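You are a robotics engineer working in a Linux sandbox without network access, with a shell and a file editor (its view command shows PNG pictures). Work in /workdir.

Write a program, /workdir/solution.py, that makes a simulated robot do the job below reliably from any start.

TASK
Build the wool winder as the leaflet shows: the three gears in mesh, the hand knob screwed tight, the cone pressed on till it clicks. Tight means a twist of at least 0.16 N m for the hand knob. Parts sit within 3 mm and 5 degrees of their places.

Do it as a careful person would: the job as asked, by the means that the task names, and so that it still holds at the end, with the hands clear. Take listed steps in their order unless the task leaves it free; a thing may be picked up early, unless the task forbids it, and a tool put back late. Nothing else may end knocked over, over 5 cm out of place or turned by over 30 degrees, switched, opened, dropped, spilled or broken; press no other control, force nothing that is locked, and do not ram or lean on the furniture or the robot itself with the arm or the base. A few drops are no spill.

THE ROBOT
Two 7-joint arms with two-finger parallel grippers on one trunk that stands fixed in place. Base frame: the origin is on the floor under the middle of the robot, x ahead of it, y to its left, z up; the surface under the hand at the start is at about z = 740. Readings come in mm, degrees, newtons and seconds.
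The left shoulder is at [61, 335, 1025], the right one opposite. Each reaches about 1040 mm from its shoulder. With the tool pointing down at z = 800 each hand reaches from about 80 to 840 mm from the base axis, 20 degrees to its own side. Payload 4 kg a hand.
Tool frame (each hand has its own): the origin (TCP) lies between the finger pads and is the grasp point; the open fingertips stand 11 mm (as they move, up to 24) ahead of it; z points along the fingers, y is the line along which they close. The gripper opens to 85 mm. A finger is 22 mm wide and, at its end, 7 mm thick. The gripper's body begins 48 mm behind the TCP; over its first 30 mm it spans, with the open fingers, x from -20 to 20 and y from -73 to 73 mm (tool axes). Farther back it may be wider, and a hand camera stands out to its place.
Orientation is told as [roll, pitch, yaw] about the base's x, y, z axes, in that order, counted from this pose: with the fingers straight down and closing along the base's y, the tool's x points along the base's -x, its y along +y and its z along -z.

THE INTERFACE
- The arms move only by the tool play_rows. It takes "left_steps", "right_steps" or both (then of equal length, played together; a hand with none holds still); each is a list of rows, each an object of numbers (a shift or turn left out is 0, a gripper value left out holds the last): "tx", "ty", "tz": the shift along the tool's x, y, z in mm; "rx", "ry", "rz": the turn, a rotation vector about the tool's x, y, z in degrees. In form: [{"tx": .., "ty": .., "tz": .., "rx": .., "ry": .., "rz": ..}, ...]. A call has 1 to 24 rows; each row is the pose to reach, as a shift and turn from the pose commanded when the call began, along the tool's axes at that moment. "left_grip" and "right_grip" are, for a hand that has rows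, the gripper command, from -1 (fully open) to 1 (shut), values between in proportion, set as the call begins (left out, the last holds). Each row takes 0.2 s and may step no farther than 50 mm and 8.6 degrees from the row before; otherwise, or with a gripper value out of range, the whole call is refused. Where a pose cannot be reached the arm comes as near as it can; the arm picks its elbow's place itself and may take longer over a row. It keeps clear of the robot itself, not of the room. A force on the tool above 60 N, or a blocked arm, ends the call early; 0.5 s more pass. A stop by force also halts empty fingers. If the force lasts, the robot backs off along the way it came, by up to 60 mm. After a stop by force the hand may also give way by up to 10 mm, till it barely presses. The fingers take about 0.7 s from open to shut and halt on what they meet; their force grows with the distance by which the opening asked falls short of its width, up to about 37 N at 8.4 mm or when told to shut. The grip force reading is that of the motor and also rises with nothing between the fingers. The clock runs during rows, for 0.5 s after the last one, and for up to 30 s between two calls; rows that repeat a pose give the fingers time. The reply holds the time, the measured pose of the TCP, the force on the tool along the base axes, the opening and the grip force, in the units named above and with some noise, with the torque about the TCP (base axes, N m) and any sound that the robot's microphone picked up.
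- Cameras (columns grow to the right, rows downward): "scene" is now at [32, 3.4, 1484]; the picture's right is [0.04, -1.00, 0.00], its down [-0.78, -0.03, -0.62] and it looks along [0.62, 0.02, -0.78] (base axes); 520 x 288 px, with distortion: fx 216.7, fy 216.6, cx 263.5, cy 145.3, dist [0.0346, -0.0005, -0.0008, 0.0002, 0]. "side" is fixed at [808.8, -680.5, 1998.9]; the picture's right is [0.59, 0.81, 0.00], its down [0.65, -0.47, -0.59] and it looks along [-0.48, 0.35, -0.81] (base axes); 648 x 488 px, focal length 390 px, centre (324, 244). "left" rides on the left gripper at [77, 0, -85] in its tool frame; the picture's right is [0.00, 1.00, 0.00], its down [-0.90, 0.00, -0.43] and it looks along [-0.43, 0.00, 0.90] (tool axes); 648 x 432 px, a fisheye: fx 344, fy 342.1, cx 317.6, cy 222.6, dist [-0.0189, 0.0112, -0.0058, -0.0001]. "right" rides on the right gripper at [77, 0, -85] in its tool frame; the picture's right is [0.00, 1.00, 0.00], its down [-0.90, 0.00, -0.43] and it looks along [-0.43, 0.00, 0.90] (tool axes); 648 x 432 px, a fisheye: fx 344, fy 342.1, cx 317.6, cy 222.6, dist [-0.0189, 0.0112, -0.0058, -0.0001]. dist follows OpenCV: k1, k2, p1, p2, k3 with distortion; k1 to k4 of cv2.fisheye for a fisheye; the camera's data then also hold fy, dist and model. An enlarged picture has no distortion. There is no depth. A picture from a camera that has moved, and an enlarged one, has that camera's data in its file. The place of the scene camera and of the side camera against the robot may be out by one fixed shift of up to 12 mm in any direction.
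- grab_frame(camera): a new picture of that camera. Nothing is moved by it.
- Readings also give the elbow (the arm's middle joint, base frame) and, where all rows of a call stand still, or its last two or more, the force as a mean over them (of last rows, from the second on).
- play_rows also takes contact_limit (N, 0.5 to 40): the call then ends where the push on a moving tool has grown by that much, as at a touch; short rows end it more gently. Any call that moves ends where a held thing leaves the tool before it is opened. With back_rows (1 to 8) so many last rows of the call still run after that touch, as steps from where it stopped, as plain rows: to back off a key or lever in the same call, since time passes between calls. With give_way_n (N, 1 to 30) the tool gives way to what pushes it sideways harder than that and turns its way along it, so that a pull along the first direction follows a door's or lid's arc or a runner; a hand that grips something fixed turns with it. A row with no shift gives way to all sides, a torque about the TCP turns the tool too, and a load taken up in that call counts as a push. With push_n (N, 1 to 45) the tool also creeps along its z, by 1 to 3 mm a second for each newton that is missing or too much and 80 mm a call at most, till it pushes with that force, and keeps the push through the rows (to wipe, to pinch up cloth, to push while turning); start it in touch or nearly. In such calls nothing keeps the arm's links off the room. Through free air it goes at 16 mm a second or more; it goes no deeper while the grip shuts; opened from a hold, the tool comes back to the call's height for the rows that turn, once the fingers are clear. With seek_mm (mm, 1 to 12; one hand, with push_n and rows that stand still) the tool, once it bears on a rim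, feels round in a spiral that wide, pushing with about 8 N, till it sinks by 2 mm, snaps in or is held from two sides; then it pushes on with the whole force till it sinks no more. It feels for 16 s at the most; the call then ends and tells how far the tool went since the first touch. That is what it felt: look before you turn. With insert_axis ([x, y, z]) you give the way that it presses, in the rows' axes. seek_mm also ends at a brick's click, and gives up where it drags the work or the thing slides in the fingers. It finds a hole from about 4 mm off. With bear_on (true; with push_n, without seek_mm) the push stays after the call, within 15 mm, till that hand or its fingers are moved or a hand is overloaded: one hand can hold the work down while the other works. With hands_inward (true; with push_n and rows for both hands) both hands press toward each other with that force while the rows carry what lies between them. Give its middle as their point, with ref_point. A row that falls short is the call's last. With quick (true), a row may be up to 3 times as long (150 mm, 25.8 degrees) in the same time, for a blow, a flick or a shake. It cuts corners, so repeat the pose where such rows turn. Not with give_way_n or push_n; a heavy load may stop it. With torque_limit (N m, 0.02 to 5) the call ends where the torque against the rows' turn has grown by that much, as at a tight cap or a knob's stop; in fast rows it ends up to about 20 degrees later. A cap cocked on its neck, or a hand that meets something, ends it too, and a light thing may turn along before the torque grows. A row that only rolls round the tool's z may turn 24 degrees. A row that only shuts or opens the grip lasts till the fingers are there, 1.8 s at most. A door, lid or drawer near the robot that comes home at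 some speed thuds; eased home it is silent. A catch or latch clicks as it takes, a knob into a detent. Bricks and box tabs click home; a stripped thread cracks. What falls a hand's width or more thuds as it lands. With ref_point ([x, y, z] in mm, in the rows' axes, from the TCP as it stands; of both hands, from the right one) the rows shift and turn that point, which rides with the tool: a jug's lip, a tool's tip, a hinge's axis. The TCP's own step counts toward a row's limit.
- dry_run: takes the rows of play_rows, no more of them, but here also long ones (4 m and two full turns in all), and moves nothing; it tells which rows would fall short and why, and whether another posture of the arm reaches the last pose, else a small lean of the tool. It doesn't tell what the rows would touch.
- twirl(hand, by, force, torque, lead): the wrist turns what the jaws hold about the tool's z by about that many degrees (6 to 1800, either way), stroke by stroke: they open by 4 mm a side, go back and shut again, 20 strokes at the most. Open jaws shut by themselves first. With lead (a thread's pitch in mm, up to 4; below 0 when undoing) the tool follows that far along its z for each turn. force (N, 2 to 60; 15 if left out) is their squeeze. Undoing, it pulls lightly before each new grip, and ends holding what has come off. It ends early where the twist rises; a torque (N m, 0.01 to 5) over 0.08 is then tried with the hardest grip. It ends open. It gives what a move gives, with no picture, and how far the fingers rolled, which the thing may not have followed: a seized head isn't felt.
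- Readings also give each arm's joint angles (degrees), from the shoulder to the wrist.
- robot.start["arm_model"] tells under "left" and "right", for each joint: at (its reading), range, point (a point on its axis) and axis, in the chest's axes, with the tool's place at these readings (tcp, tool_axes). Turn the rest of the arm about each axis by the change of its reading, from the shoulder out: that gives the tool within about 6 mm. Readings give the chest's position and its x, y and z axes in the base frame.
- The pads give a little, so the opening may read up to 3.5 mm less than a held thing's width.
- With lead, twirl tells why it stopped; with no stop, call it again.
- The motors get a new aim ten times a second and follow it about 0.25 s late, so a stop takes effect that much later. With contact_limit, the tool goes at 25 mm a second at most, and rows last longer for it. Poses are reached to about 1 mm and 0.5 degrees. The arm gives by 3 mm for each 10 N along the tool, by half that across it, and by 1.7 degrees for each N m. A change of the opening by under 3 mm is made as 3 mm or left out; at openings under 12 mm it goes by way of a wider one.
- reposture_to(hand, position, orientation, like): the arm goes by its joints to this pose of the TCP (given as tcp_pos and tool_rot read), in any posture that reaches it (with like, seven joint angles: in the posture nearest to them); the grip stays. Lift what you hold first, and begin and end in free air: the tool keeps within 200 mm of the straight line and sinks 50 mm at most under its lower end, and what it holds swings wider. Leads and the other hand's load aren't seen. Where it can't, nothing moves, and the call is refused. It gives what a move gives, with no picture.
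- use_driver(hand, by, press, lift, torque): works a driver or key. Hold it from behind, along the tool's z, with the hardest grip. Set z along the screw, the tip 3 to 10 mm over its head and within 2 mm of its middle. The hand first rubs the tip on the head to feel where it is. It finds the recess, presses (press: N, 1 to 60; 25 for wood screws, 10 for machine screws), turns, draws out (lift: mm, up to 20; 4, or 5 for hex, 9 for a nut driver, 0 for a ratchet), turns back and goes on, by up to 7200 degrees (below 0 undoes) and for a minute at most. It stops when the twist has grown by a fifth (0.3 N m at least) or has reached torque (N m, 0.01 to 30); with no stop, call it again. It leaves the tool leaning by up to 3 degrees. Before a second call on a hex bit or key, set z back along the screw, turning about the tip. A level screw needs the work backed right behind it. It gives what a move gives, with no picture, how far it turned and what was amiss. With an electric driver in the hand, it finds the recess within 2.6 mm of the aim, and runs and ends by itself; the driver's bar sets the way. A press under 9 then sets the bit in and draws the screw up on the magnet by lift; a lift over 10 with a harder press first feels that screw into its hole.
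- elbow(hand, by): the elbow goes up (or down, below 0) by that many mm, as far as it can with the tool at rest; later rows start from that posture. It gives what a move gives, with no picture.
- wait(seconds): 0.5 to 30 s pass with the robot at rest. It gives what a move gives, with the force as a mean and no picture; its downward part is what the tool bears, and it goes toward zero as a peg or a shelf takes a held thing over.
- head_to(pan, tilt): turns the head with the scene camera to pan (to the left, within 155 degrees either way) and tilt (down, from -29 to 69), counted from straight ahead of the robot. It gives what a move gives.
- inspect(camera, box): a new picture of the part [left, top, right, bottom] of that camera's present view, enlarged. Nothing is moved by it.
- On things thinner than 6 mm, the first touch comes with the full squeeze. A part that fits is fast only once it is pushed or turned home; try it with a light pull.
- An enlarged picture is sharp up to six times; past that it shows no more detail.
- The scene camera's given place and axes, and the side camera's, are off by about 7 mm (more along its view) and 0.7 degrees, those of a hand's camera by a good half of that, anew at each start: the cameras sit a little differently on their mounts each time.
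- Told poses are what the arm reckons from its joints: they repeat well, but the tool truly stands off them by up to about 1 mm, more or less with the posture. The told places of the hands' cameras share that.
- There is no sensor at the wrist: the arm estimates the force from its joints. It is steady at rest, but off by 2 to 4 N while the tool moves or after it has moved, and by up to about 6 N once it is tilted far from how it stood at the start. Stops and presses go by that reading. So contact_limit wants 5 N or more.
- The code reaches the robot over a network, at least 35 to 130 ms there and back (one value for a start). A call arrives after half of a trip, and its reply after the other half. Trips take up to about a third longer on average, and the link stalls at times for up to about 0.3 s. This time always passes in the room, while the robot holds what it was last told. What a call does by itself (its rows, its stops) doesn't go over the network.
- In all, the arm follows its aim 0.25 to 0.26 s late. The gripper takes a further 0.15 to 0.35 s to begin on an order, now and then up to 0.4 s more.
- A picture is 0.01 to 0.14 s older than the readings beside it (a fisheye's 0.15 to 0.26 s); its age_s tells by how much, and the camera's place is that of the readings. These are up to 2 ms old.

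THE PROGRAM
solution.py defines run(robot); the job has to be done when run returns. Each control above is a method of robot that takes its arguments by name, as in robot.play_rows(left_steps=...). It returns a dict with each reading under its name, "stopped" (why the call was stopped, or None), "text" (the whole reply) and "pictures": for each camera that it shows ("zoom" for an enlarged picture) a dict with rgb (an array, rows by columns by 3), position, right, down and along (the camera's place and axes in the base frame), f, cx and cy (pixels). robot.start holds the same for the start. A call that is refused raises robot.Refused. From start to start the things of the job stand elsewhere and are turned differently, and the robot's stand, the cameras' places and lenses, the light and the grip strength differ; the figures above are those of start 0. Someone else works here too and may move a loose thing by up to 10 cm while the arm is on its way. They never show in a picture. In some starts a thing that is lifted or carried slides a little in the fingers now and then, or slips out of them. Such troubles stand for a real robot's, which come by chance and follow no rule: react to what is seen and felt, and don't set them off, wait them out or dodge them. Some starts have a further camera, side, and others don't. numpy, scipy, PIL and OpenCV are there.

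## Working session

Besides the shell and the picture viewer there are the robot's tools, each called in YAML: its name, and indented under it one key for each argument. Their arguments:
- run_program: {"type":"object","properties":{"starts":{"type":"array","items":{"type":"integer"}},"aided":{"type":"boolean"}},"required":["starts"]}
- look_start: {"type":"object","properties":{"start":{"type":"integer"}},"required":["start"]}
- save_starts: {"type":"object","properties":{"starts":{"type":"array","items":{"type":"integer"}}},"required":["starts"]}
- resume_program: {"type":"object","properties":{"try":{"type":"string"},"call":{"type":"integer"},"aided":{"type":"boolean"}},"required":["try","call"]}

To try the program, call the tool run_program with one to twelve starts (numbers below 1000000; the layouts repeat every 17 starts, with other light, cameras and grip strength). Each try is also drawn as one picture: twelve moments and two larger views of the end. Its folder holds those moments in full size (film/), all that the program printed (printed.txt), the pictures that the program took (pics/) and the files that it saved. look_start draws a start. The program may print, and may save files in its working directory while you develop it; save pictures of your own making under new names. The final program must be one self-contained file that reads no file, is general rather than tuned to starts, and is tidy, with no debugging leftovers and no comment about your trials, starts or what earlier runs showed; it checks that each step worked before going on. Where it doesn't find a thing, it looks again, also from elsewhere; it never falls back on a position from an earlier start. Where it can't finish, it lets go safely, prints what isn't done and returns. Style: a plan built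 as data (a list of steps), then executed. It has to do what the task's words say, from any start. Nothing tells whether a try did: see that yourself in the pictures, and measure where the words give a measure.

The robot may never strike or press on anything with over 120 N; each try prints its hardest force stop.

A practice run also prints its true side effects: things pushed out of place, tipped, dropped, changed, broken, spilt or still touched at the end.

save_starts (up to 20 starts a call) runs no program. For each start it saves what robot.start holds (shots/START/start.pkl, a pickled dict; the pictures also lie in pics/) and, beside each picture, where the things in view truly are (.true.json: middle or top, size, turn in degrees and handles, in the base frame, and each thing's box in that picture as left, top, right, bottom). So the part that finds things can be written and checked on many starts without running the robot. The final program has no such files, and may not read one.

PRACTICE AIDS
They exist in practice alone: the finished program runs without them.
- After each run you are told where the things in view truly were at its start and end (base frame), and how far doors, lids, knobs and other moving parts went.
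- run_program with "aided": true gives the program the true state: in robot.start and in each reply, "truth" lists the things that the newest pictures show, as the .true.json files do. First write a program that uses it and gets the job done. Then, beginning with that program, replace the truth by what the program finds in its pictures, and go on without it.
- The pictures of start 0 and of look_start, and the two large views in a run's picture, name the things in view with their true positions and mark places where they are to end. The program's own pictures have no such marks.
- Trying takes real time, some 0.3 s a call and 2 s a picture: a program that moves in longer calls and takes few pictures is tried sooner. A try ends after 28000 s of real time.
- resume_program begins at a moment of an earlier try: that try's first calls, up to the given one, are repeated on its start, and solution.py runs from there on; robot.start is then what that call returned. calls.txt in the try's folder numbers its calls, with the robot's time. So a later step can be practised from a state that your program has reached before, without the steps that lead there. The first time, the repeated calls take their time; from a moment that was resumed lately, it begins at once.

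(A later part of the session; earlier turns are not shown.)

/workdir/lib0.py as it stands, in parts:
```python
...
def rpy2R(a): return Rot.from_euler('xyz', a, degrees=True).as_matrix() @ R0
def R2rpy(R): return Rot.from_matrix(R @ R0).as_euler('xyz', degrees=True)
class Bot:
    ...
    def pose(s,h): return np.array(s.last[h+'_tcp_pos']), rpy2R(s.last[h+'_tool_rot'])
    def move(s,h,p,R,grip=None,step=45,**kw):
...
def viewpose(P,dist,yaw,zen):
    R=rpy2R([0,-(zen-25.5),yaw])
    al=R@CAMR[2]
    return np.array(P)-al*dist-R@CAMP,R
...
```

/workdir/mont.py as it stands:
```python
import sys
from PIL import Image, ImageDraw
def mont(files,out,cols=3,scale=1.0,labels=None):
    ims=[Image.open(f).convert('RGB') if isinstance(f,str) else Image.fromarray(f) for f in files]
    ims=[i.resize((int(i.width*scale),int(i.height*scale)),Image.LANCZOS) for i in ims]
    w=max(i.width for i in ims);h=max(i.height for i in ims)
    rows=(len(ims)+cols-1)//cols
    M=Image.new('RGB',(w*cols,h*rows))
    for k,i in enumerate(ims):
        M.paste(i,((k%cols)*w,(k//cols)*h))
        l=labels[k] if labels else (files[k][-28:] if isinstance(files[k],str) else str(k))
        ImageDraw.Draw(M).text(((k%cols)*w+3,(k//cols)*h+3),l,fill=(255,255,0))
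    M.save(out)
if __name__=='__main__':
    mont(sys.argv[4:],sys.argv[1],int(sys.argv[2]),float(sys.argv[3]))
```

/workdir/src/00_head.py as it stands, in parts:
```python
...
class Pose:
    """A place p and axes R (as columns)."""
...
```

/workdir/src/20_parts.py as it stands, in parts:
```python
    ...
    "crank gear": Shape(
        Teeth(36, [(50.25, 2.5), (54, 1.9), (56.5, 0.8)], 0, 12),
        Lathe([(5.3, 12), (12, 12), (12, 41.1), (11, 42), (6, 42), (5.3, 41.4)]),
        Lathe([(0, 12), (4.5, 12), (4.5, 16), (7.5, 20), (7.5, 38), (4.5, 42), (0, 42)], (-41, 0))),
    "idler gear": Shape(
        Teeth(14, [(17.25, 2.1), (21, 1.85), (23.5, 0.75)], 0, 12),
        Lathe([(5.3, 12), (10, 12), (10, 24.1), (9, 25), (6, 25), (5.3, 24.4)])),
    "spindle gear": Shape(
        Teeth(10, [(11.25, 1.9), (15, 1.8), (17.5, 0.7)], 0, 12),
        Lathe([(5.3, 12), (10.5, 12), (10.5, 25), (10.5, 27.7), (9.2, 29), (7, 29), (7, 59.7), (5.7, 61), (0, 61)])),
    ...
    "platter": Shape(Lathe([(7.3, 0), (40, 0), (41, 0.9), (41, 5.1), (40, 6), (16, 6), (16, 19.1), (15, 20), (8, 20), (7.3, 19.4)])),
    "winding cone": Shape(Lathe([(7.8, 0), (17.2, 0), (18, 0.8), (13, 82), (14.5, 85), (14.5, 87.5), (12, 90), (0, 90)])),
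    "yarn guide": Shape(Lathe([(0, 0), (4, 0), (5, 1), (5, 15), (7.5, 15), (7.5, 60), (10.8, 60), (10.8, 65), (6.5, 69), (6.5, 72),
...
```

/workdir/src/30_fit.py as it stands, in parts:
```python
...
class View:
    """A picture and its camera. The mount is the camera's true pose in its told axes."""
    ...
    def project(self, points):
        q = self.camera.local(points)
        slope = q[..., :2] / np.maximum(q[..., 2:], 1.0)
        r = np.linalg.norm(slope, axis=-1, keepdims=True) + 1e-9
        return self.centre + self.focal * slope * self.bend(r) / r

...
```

View /workdir/v/a.png

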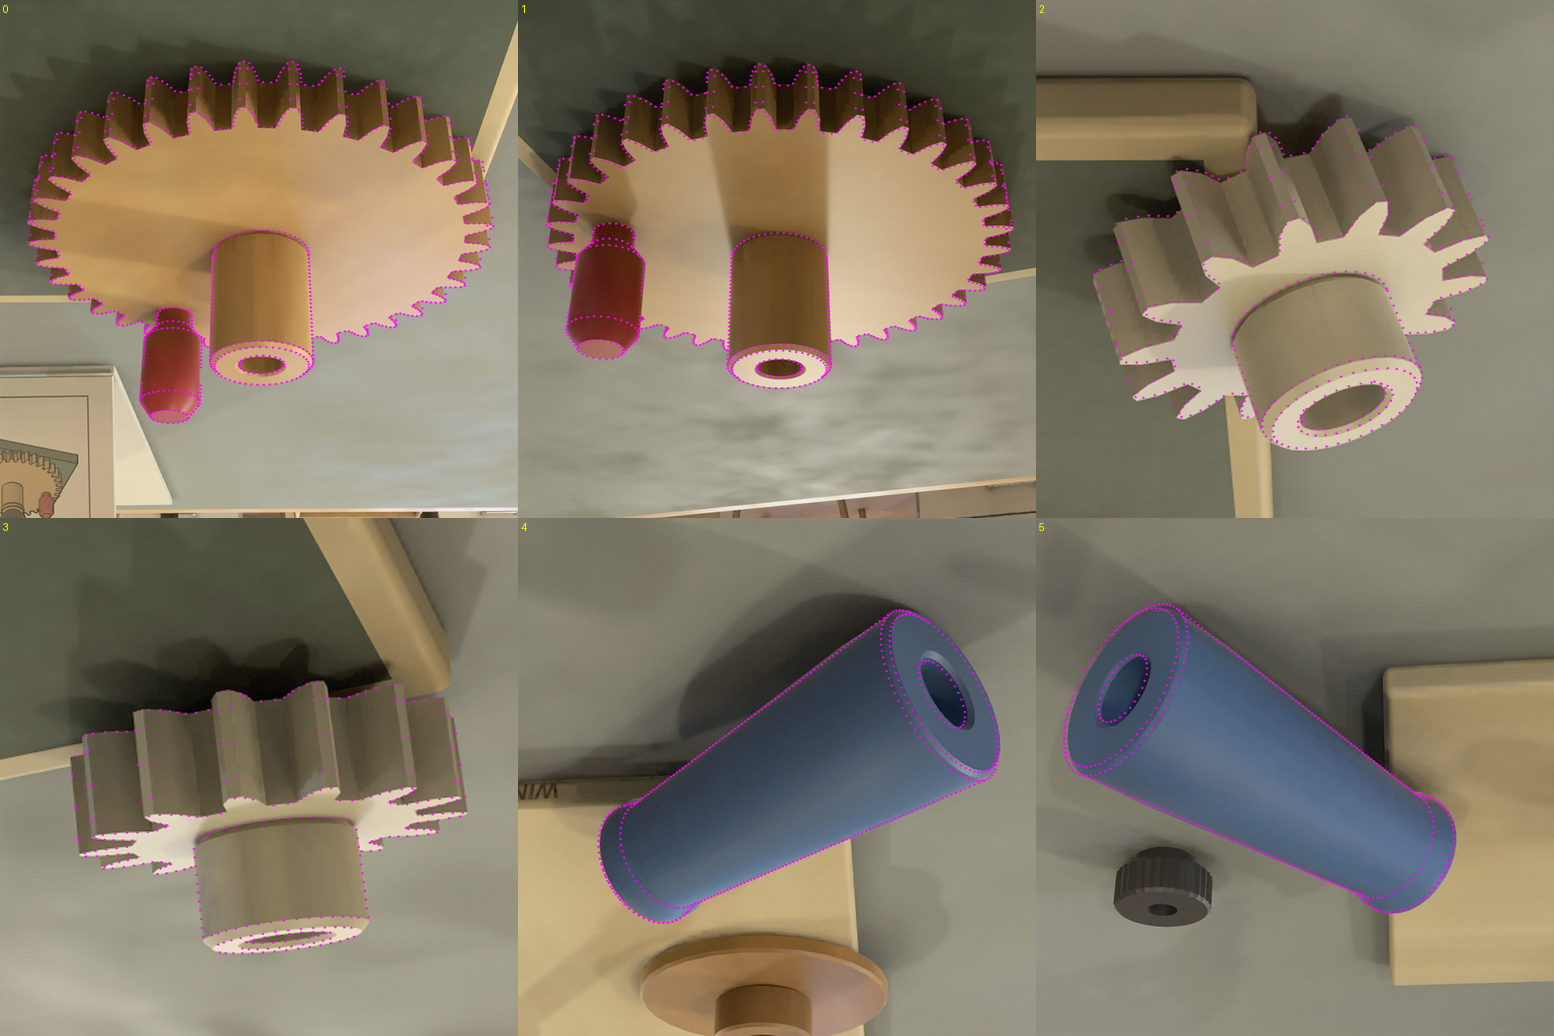

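```bash
cd /workdir; python3 - <<'EOF'
s=open('src/20_parts.py').read()
s=s.replace('[(50.25, 2.5), (54, 1.9), (56.5, 0.8)]','[(50.35, 2.65), (54.1, 1.9), (56.65, 0.75)]').replace('[(17.25, 2.1), (21, 1.85), (23.5, 0.75)]','[(17.35, 2.3), (21.1, 1.9), (23.65, 0.75)]').replace('[(11.25, 1.9), (15, 1.8), (17.5, 0.7)]','[(11.35, 2.2), (15.1, 1.9), (17.65, 0.75)]')
s=s.replace('[(0, 12), (4.5, 12), (4.5, 16), (7.5, 20), (7.5, 38), (4.5, 42), (0, 42)]','[(0, 12), (4.9, 12), (4.9, 16), (8, 19.5), (8, 37.7), (5, 42), (0, 42)]')
s=s.replace('[(7.8, 0), (17.2, 0), (18, 0.8), (13, 82), (14.5, 85), (14.5, 87.5), (12, 90), (0, 90)]','[(7.3, 0.9), (8.6, 0), (17, 0), (18.2, 1), (13.5, 81), (15, 87), (12, 90), (0, 90)]')
open('src/20_parts.py','w').write(s)
EOF
cat lib0.py > solution.py; cat >> solution.py <<'EOF'
def run(robot):
    b=Bot(robot); data=[]
    def shot(name,box=[118,22,518,422],cam='right'):
        z=robot.inspect(camera=cam,box=box)
        data.append(dict(name=name,left=b.pose('left'),right=b.pose('right'),gap=b.last['left_finger_gap'],pic=z['pictures']['zoom']))
    b.move('left',[500,250,900],rpy2R([0,0,0]))
    p,R=viewpose([500,250,990],450,90,90)
    b.last=robot.reposture_to(hand='right',position=list(map(float,p)),orientation=list(map(float,R2rpy(R))));print(b.last['text'])
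    b.move('right',p,R)
    shot('side',[188,92,448,352])
    b.move('left',[500,250,900],rpy2R([0,0,90]))
    shot('front',[188,92,448,352])
    for g in (-1,-0.3,0.3,0.95):
        b.move('left',[500,130,990],rpy2R([0,0,90]),grip=g); b.move('left',[500,130,990],rpy2R([0,0,90]),grip=g)
        print(g,b.last['left_finger_gap'],b.last['left_finger_force'])
        shot('g%.1f'%g,[228,112,408,292])
    b.move('left',[500,130,990],rpy2R([0,0,0]));shot('gs',[228,112,408,292])
    shot('leaf',[450,320,648,488],'side')
    pickle.dump(data,open('data.pkl','wb'))
EOF
```

```text
(no output)
```

run_program:
  starts: [0]
  aided: true

```text
start 0: the program ran to its end; ended at 29 s after 21 calls; force stops 0; side effects: none; picture: runs/005_start0/film.png
truly, at the start (base frame, mm): winder base middle [567.0, -51.0, 779.0], turned 41.0 degrees; large crank gear middle [701.0, 245.0, 769.0], turned 144.0 degrees; idler gear middle [555.0, 306.0, 759.0], turned 108.0 degrees; spindle gear middle [586.0, 195.0, 778.0], turned 18.0 degrees; thrust ring middle [655.0, -406.0, 757.0], turned -84.0 degrees; platter middle [650.0, -288.0, 758.0], turned 22.0 degrees; yarn guide middle [725.0, -404.0, 790.0], turned -84.0 degrees; hand knob middle [475.0, -365.0, 748.0], turned 139.0 degrees; winding cone middle [510.0, -284.0, 760.0], turned 85.0 degrees; winder parts board middle [649.0, -351.0, 752.0], turned -84.0 degrees; gear board middle [640.0, 205.0, 744.0], turned -90.0 degrees
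truly, at the end (base frame, mm): winder base middle [567.0, -51.0, 779.0], turned 41.0 degrees; large crank gear middle [701.0, 245.0, 769.0], turned 144.0 degrees; idler gear middle [555.0, 306.0, 759.0], turned 108.0 degrees; spindle gear middle [586.0, 195.0, 778.0], turned 18.0 degrees; thrust ring middle [655.0, -406.0, 757.0], turned -84.0 degrees; platter middle [650.0, -288.0, 758.0], turned 22.0 degrees; yarn guide middle [725.0, -404.0, 790.0], turned -84.0 degrees; hand knob middle [475.0, -365.0, 748.0], turned 139.0 degrees; winding cone middle [510.0, -284.0, 760.0], turned 85.0 degrees; gear board middle [640.0, 205.0, 744.0], turned -90.0 degrees; winder parts board middle [649.0, -351.0, 752.0], turned -84.0 degrees
t: 12.6
left_tcp_pos: [500.0, 250.2, 900.1]
left_tool_rot: [0.0, 0.0, -0.1]
left_contact_force: [-0.3, 0.8, 0.0]
left_moment: [-0.23, -0.17, -0.02]
left_finger_gap: 85.1
left_finger_force: 0.1
left_joint angles: [-4.0, 29.5, -20.7, 98.5, 12.3, 54.3, 158.6]
left_elbow: [264.0, 350.1, 1392.2]
right_tcp_pos: [499.8, -90.0, 1021.9]
right_tool_rot: [0.2, -64.3, 89.9]
right_contact_force: [-0.5, -0.3, -0.2]
right_moment: [0.08, 0.09, -0.03]
right_finger_gap: 85.1
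right_finger_force: 0.1
right_joint angles: [-5.4, 32.0, -0.3, 103.8, -67.8, 75.2, -46.0]
right_elbow: [282.0, -355.9, 1382.0]
chest position: [-0.2, 0.1, 1024.9]
chest axes: [[1.0, 0.0, 0.0], [0.0, 1.0, 0.0], [0.0, 0.0, 1.0]]
head pan, tilt: [2.3, 51.6]
-1 85.1 0.0
-0.3 55.2 0.0
0.3 30.4 0.0
0.95 2.9 0.0
```

```bash
cd /workdir; cp runs/005_start0/data.pkl hand0.pkl; cat > t.py <<'EOF'
from dev import *
D=pickle.load(open('hand0.pkl','rb'))
a=pickle.load(open('mount0.pkl','rb')); mr=Pose(*a[2:])
ims=[]
for d in D[:-1]:
    v=View(d['pic'],mr); T=Pose(*d['left']); side=abs(T.R[1,1])>.7
    big=d['name'] in('side','front'); k=2 if big else 4
    us=np.arange(-125,125,1/k) if big else np.arange(-75,75,1/k); zs=np.arange(-260,40,1/k) if big else np.arange(-70,35,1/k)
    U,Z=np.meshgrid(us,zs); P=np.stack([U,0*U,Z],-1) if side else np.stack([0*U-11*(not big),U,Z],-1)
    px=v.project(T(P)).astype(np.float32); im=cv2.remap((255*(v.rgb/255.)**.55).astype(np.uint8),px,None,cv2.INTER_LINEAR)
    st=20 if big else 10
    for u in range(-120,121,st):
        x=int((u-us[0])*k); cv2.line(im,(x,0),(x,2000),(0,255,255) if u==0 else (0,140,0),1); 
        if u%(2*st)==0: cv2.putText(im,str(u),(x+1,im.shape[0]-4),0,.35,(255,255,0))
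    for z in range(-260,41,st):
        y=int((z-zs[0])*k); cv2.line(im,(0,y),(2000,y),(0,255,255) if z==0 else (0,140,0),1); cv2.putText(im,str(z),(1,y-1),0,.35,(255,255,0))
    ims.append(im)
mont(ims[:2]+[D[-1]['pic']['rgb']],'v/a.png',3,1); mont([ims[i] for i in (2,4,5,6)],'v/b.png',2,1)
EOF
python3 t.py
```

```text
(no output)
```

View /workdir/v/a.png

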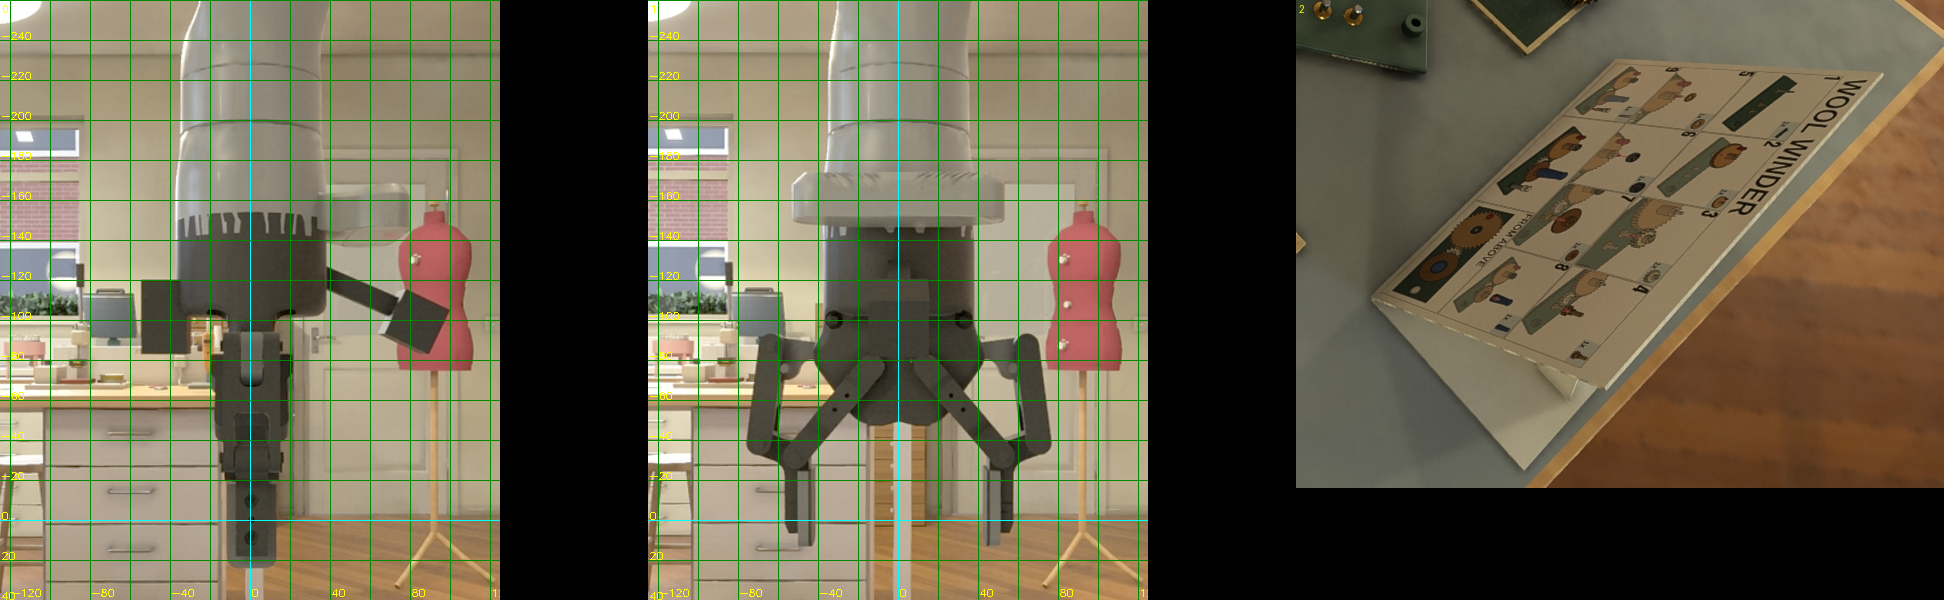

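View /workdir/v/b.png

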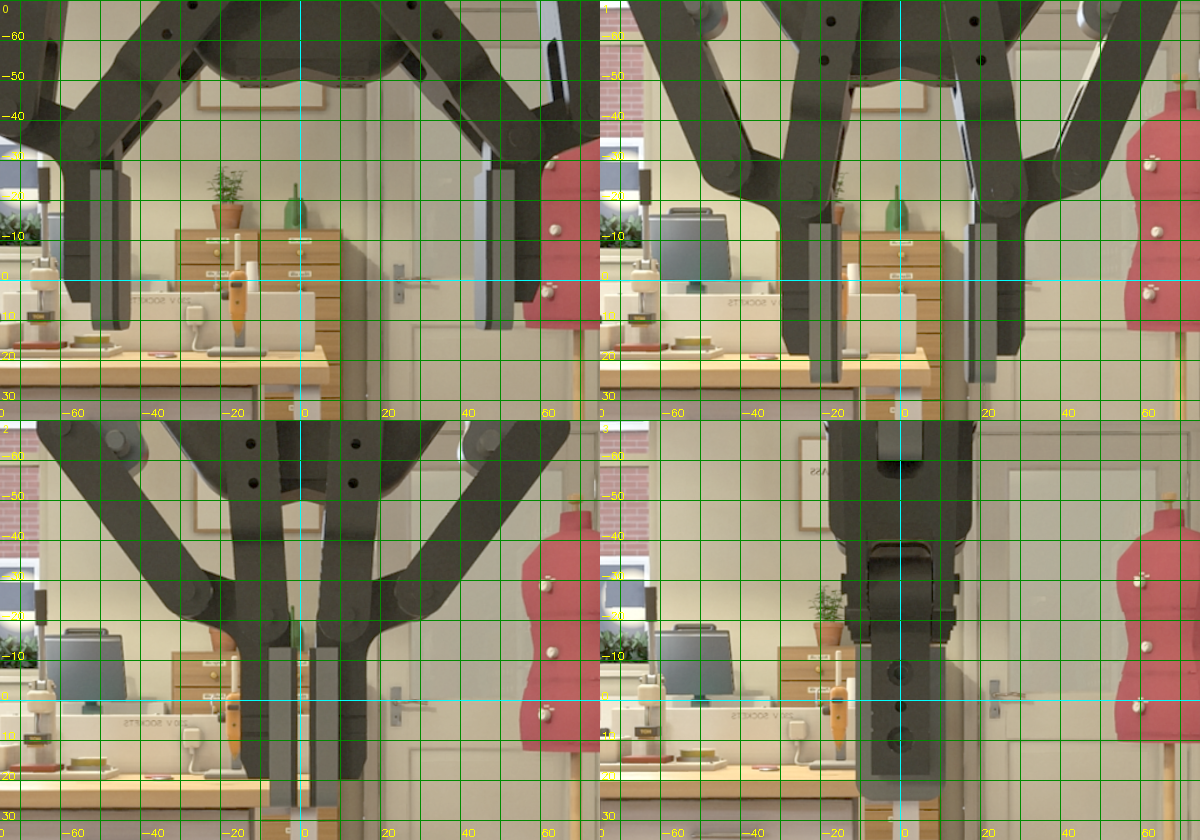

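```bash
cd /workdir; cat lib0.py > solution.py; cat >> solution.py <<'EOF'
def run(robot):
    b=Bot(robot); h='right'
    np.set_printoptions(precision=2,suppress=True)
    P,R=b.pose(h)
    def go(d,rv=(0,0,0),n=1,hold=0,**kw):
        nonlocal P,R
        rows=[dict(zip(('tx','ty','tz','rx','ry','rz'),map(float,np.r_[R.T@np.array(d,float),R.T@np.array(rv,float)]*min(k+1,n)/n))) for k in range(n+hold)]
        b.last=robot.play_rows(right_steps=rows,**kw); P=P+d; R=Rot.from_rotvec(rv,degrees=True).as_matrix()@R
        show(str((d,rv,n,hold,kw)))
    def show(s):
        p,r=b.pose(h); print('%-50s'%s,b.last['t'],p-P,Rot.from_matrix(r@R.T).as_rotvec(degrees=True),b.last[h+'_contact_force'],b.last[h+'_moment'],b.last['stopped'])
    def wait(t):
        b.last=robot.wait(seconds=t); show('wait')
    go((50,150,-150),n=6); wait(.5); wait(.5); wait(2)
    go((0,0,-30),n=3); wait(.5)
    for d in ((.5,0,0),(.5,0,0),(.5,0,0),(-.5,0,0),(-.5,0,0),(0,.5,0),(0,.5,0),(0,-1,0),(0,-1,0)): go(d)
    go((0,0,-30),n=6,hold=2); go((0,0,30),n=2); go((0,0,-30),n=6,contact_limit=8);go((0,0,30),n=2)
    go((80,0,0),n=2); wait(.5); go((-80,0,0),n=2,hold=2); go((0,0,0),(0,0,-90),n=12); wait(.5);go((0,0,0),(0,0,-90),n=4); wait(.5)
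    go((0,0,0),(0,0,90),n=4,quick=True)
    go((0,0,0),(45,0,0),n=6);wait(.5);go((0,0,-30),n=6);go((0,0,30),n=6)
    print(b.last['text'])
EOF
```

```text
(no output)
```

run_program:
  starts: [0]
  aided: true

```text
start 0: the program ran to its end; ended at 42 s after 31 calls; force stops 0; side effects: none; picture: runs/006_start0/film.png
truly, at the start (base frame, mm): winder base middle [567.0, -51.0, 779.0], turned 41.0 degrees; large crank gear middle [701.0, 245.0, 769.0], turned 144.0 degrees; idler gear middle [555.0, 306.0, 759.0], turned 108.0 degrees; spindle gear middle [586.0, 195.0, 778.0], turned 18.0 degrees; thrust ring middle [655.0, -406.0, 757.0], turned -84.0 degrees; platter middle [650.0, -288.0, 758.0], turned 22.0 degrees; yarn guide middle [725.0, -404.0, 790.0], turned -84.0 degrees; hand knob middle [475.0, -365.0, 748.0], turned 139.0 degrees; winding cone middle [510.0, -284.0, 760.0], turned 85.0 degrees; winder parts board middle [649.0, -351.0, 752.0], turned -84.0 degrees; gear board middle [640.0, 205.0, 744.0], turned -90.0 degrees
truly, at the end (base frame, mm): winder base middle [567.0, -51.0, 779.0], turned 41.0 degrees; large crank gear middle [701.0, 245.0, 769.0], turned 144.0 degrees; idler gear middle [555.0, 306.0, 759.0], turned 108.0 degrees; spindle gear middle [586.0, 195.0, 778.0], turned 18.0 degrees; thrust ring middle [655.0, -406.0, 757.0], turned -84.0 degrees; platter middle [650.0, -288.0, 758.0], turned 22.0 degrees; yarn guide middle [725.0, -404.0, 790.0], turned -84.0 degrees; hand knob middle [475.0, -365.0, 748.0], turned 139.0 degrees; winding cone middle [510.0, -284.0, 760.0], turned 85.0 degrees; winder parts board middle [649.0, -351.0, 752.0], turned -84.0 degrees; gear board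 middle [640.0, 205.0, 744.0], turned -90.0 degrees; wool winder leaflet middle [915.0, -17.0, 873.0], turned -88.0 degrees
9] None
((0, 0, 30), (0, 0, 0), 2, 0, {})                  23.4 [0.3 0.6 0.5] [-0.  -0.1 -0.1] [0.1, -1.0, -0.8] [-0.03, 0.02, -0.12] None
((80, 0, 0), (0, 0, 0), 2, 0, {})                  24.4 [0.4 0.2 0. ] [ 0.1  0.3 -0. ] [-0.5, -1.0, -0.9] [-0.14, -0.16, 0.15] None
wait                                               25.4 [-0.5  0.1  0.1] [0. 0. 0.] [-0.9, -1.4, -0.3] [0.0, -0.21, 0.15] None
((-80, 0, 0), (0, 0, 0), 2, 2, {})                 26.9 [-0.1 -0.3 -0.3] [0. 0. 0.] [0.1, -1.4, 0.0] [0.0, -0.01, 0.15] None
((0, 0, 0), (0, 0, -90), 12, 0, {})                29.8 [ 0.6  0.5 -0.1] [ 0.2 -0.  -0.2] [0.0, -1.1, -0.6] [0.02, 0.12, 0.04] None
wait                                               30.9 [ 0.4  0.4 -0.3] [0.2 0.1 0. ] [-0.1, -0.9, -0.5] [0.01, 0.11, 0.04] None
((0, 0, 0), (0, 0, -90), 4, 0, {})                 32.6 [0.2 0.9 0.3] [ 0.3 -0.  -0.5] [-1.0, -0.7, 0.8] [-0.22, -0.08, -0.18] None
wait                                               33.7 [0.5 0.3 0. ] [ 0.1 -0.  -0.1] [-0.8, -0.7, 1.1] [-0.25, -0.06, -0.17] None
((0, 0, 0), (0, 0, 90), 4, 0, {'quick': True})     35.4 [ 0.8 -0.   0.6] [ 0.1 -0.2  0.3] [-1.2, -0.6, 0.9] [-0.05, -0.07, 0.07] None
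((0, 0, 0), (45, 0, 0), 6, 0, {})                  37.2 [ 0.2  0.2 -0.1] [-0.2  -0.07  0.23] [-0.6, -1.9, -1.0] [0.37, -0.12, -0.1] None
wait                                               38.2 [ 0.3  0.4 -0.1] [-0.   0.   0.2] [-1.0, -1.0, -1.2] [0.26, -0.14, -0.15] None
((0, 0, -30), (0, 0, 0), 6, 0, {})                 40.0 [-0.2  0.5 -0.1] [0.1 0.  0.2] [-0.5, -1.7, -0.6] [0.3, 0.0, -0.02] None
((0, 0, 30), (0, 0, 0), 6, 0, {})                  41.8 [ 0.2 -0.2  0. ] [-0.   0.   0.2] [-0.1, -0.9, -1.5] [0.21, -0.07, -0.1] None
t: 41.8
left_tcp_pos: [446.9, 108.3, 1065.5]
left_tool_rot: [0.0, 0.0, -0.1]
left_contact_force: [-1.4, 1.8, 0.7]
left_moment: [-0.31, -0.22, -0.01]
left_finger_gap: 85.1
left_finger_force: 0.1
left_joint angles: [13.1, 20.7, -24.5, 79.4, 8.5, 81.7, 142.7]
left_elbow: [203.9, 302.7, 1419.2]
right_tcp_pos: [501.0, -155.6, 889.2]
right_tool_rot: [0.0, 45.0, -89.8]
right_contact_force: [-0.1, -0.9, -1.5]
right_moment: [0.21, -0.07, -0.1]
right_finger_gap: 85.1
right_finger_force: 0.1
right_joint angles: [-43.9, 59.4, -67.2, 104.3, 12.4, 38.5, 76.3]
right_elbow: [311.9, -586.0, 1243.9]
right joints allow a turn about the tool's z of: [310.0, -150.0]
chest position: [-0.2, 0.1, 1024.9]
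chest axes: [[1.0, 0.0, 0.0], [0.0, 1.0, 0.0], [0.0, 0.0, 1.0]]
head pan, tilt: [2.3, 51.6]
```

```bash
cd /workdir; head -36 $(ls -d runs/* | tail -1)/printed.txt
```

```text
((50, 150, -150), (0, 0, 0), 6, 0, {})             2.5 [ 0.4 -0.4  0.6] [ 0.   0.  -0.1] [-0.8, -0.3, -0.2] [-0.17, -0.05, 0.2] None
wait                                               3.6 [ 0.2 -0.2  0.3] [0. 0. 0.] [-0.5, -0.2, 0.1] [-0.16, -0.02, 0.21] None
wait                                               4.7 [ 0.2 -0.2  0.3] [0. 0. 0.] [-0.5, -0.1, 0.2] [-0.18, -0.02, 0.21] None
wait                                               7.3 [ 0.2 -0.2  0.3] [0. 0. 0.] [-0.5, -0.1, 0.2] [-0.17, -0.01, 0.21] None
((0, 0, -30), (0, 0, 0), 3, 0, {})                 8.5 [ 0.3 -0.3  0.3] [0. 0. 0.] [-0.1, -0.8, -0.2] [0.04, -0.05, 0.24] None
wait                                               9.5 [ 0.3 -0.3  0.5] [0. 0. 0.] [-0.1, -0.9, -0.3] [0.04, -0.05, 0.24] None
((0.5, 0, 0), (0, 0, 0), 1, 0, {})                 11.1 [0.5 0.9 0.4] [0. 0. 0.] [-0.5, -0.7, 0.4] [-0.02, -0.19, 0.16] None
((0.5, 0, 0), (0, 0, 0), 1, 0, {})                 11.9 [0.  0.8 0.3] [0. 0. 0.] [-0.4, -0.6, 0.3] [-0.03, -0.18, 0.16] None
((0.5, 0, 0), (0, 0, 0), 1, 0, {})                 12.7 [-0.5  0.8  0.3] [0. 0. 0.] [-0.5, -0.7, 0.4] [-0.01, -0.18, 0.16] None
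((-0.5, 0, 0), (0, 0, 0), 1, 0, {})                13.5 [0.  0.8 0.3] [0. 0. 0.] [-0.4, -0.6, 0.4] [-0.03, -0.17, 0.16] None
((-0.5, 0, 0), (0, 0, 0), 1, 0, {})                14.3 [0.5 0.8 0.3] [0. 0. 0.] [-0.4, -0.7, 0.4] [-0.02, -0.17, 0.16] None
((0, 0.5, 0), (0, 0, 0), 1, 0, {})                 15.1 [0.5 0.3 0.3] [0. 0. 0.] [-0.4, -0.7, 0.3] [-0.02, -0.17, 0.16] None
((0, 0.5, 0), (0, 0, 0), 1, 0, {})                 15.9 [0.6 0.8 0.5] [0. 0. 0.] [0.2, -1.0, 0.1] [0.1, -0.11, 0.11] None
((0, -1, 0), (0, 0, 0), 1, 0, {})                  16.7 [-0.3  0.5  0.1] [0. 0. 0.] [0.4, -0.2, -1.2] [-0.14, -0.01, -0.03] None
((0, -1, 0), (0, 0, 0), 1, 0, {})                  17.4 [0.7 0.1 0.2] [0. 0. 0.] [0.0, 0.0, 0.1] [-0.29, -0.04, 0.0] None
((0, 0, -30), (0, 0, 0), 6, 2, {})                 19.6 [ 0.   0.1 -0.2] [0. 0. 0.] [-0.1, -1.1, 0.1] [-0.03, -0.12, 0.3] None
((0, 0, 30), (0, 0, 0), 2, 0, {})                  20.6 [-0.2  0.4  0.2] [0. 0. 0.] [-0.2, 0.0, -1.1] [-0.11, 0.18, -0.02] None
((0, 0, -30), (0, 0, 0), 6, 0, {'contact_limit': 8}) 22.4 [ 0.1  1.  -0.4] [0.  0.1 0. ] [0.7, -0.3, 0.4] [-0.03, 0.21, 0.09] None
((0, 0, 30), (0, 0, 0), 2, 0, {})                  23.4 [0.3 0.6 0.5] [-0.  -0.1 -0.1] [0.1, -1.0, -0.8] [-0.03, 0.02, -0.12] None
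((80, 0, 0), (0, 0, 0), 2, 0, {})                  24.4 [0.4 0.2 0. ] [ 0.1  0.3 -0. ] [-0.5, -1.0, -0.9] [-0.14, -0.16, 0.15] None
wait                                               25.4 [-0.5  0.1  0.1] [0. 0. 0.] [-0.9, -1.4, -0.3] [0.0, -0.21, 0.15] None
((-80, 0, 0), (0, 0, 0), 2, 2, {})                 26.9 [-0.1 -0.3 -0.3] [0. 0. 0.] [0.1, -1.4, 0.0] [0.0, -0.01, 0.15] None
((0, 0, 0), (0, 0, -90), 12, 0, {})                29.8 [ 0.6  0.5 -0.1] [ 0.2 -0.  -0.2] [0.0, -1.1, -0.6] [0.02, 0.12, 0.04] None
wait                                               30.9 [ 0.4  0.4 -0.3] [0.2 0.1 0. ] [-0.1, -0.9, -0.5] [0.01, 0.11, 0.04] None
((0, 0, 0), (0, 0, -90), 4, 0, {})                 32.6 [0.2 0.9 0.3] [ 0.3 -0.  -0.5] [-1.0, -0.7, 0.8] [-0.22, -0.08, -0.18] None
wait                                               33.7 [0.5 0.3 0. ] [ 0.1 -0.  -0.1] [-0.8, -0.7, 1.1] [-0.25, -0.06, -0.17] None
((0, 0, 0), (0, 0, 90), 4, 0, {'quick': True})     35.4 [ 0.8 -0.   0.6] [ 0.1 -0.2  0.3] [-1.2, -0.6, 0.9] [-0.05, -0.07, 0.07] None
((0, 0, 0), (45, 0, 0), 6, 0, {})                  37.2 [ 0.2  0.2 -0.1] [-0.2  -0.07  0.23] [-0.6, -1.9, -1.0] [0.37, -0.12, -0.1] None
wait                                               38.2 [ 0.3  0.4 -0.1] [-0.   0.   0.2] [-1.0, -1.0, -1.2] [0.26, -0.14, -0.15] None
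((0, 0, -30), (0, 0, 0), 6, 0, {})                 40.0 [-0.2  0.5 -0.1] [0.1 0.  0.2] [-0.5, -1.7, -0.6] [0.3, 0.0, -0.02] None
((0, 0, 30), (0, 0, 0), 6, 0, {})                  41.8 [ 0.2 -0.2  0. ] [-0.   0.   0.2] [-0.1, -0.9, -1.5] [0.21, -0.07, -0.1] None
t: 41.8
left_tcp_pos: [446.9, 108.3, 1065.5]
left_tool_rot: [0.0, 0.0, -0.1]
left_contact_force: [-1.4, 1.8, 0.7]
left_moment: [-0.31, -0.22, -0.01]
```

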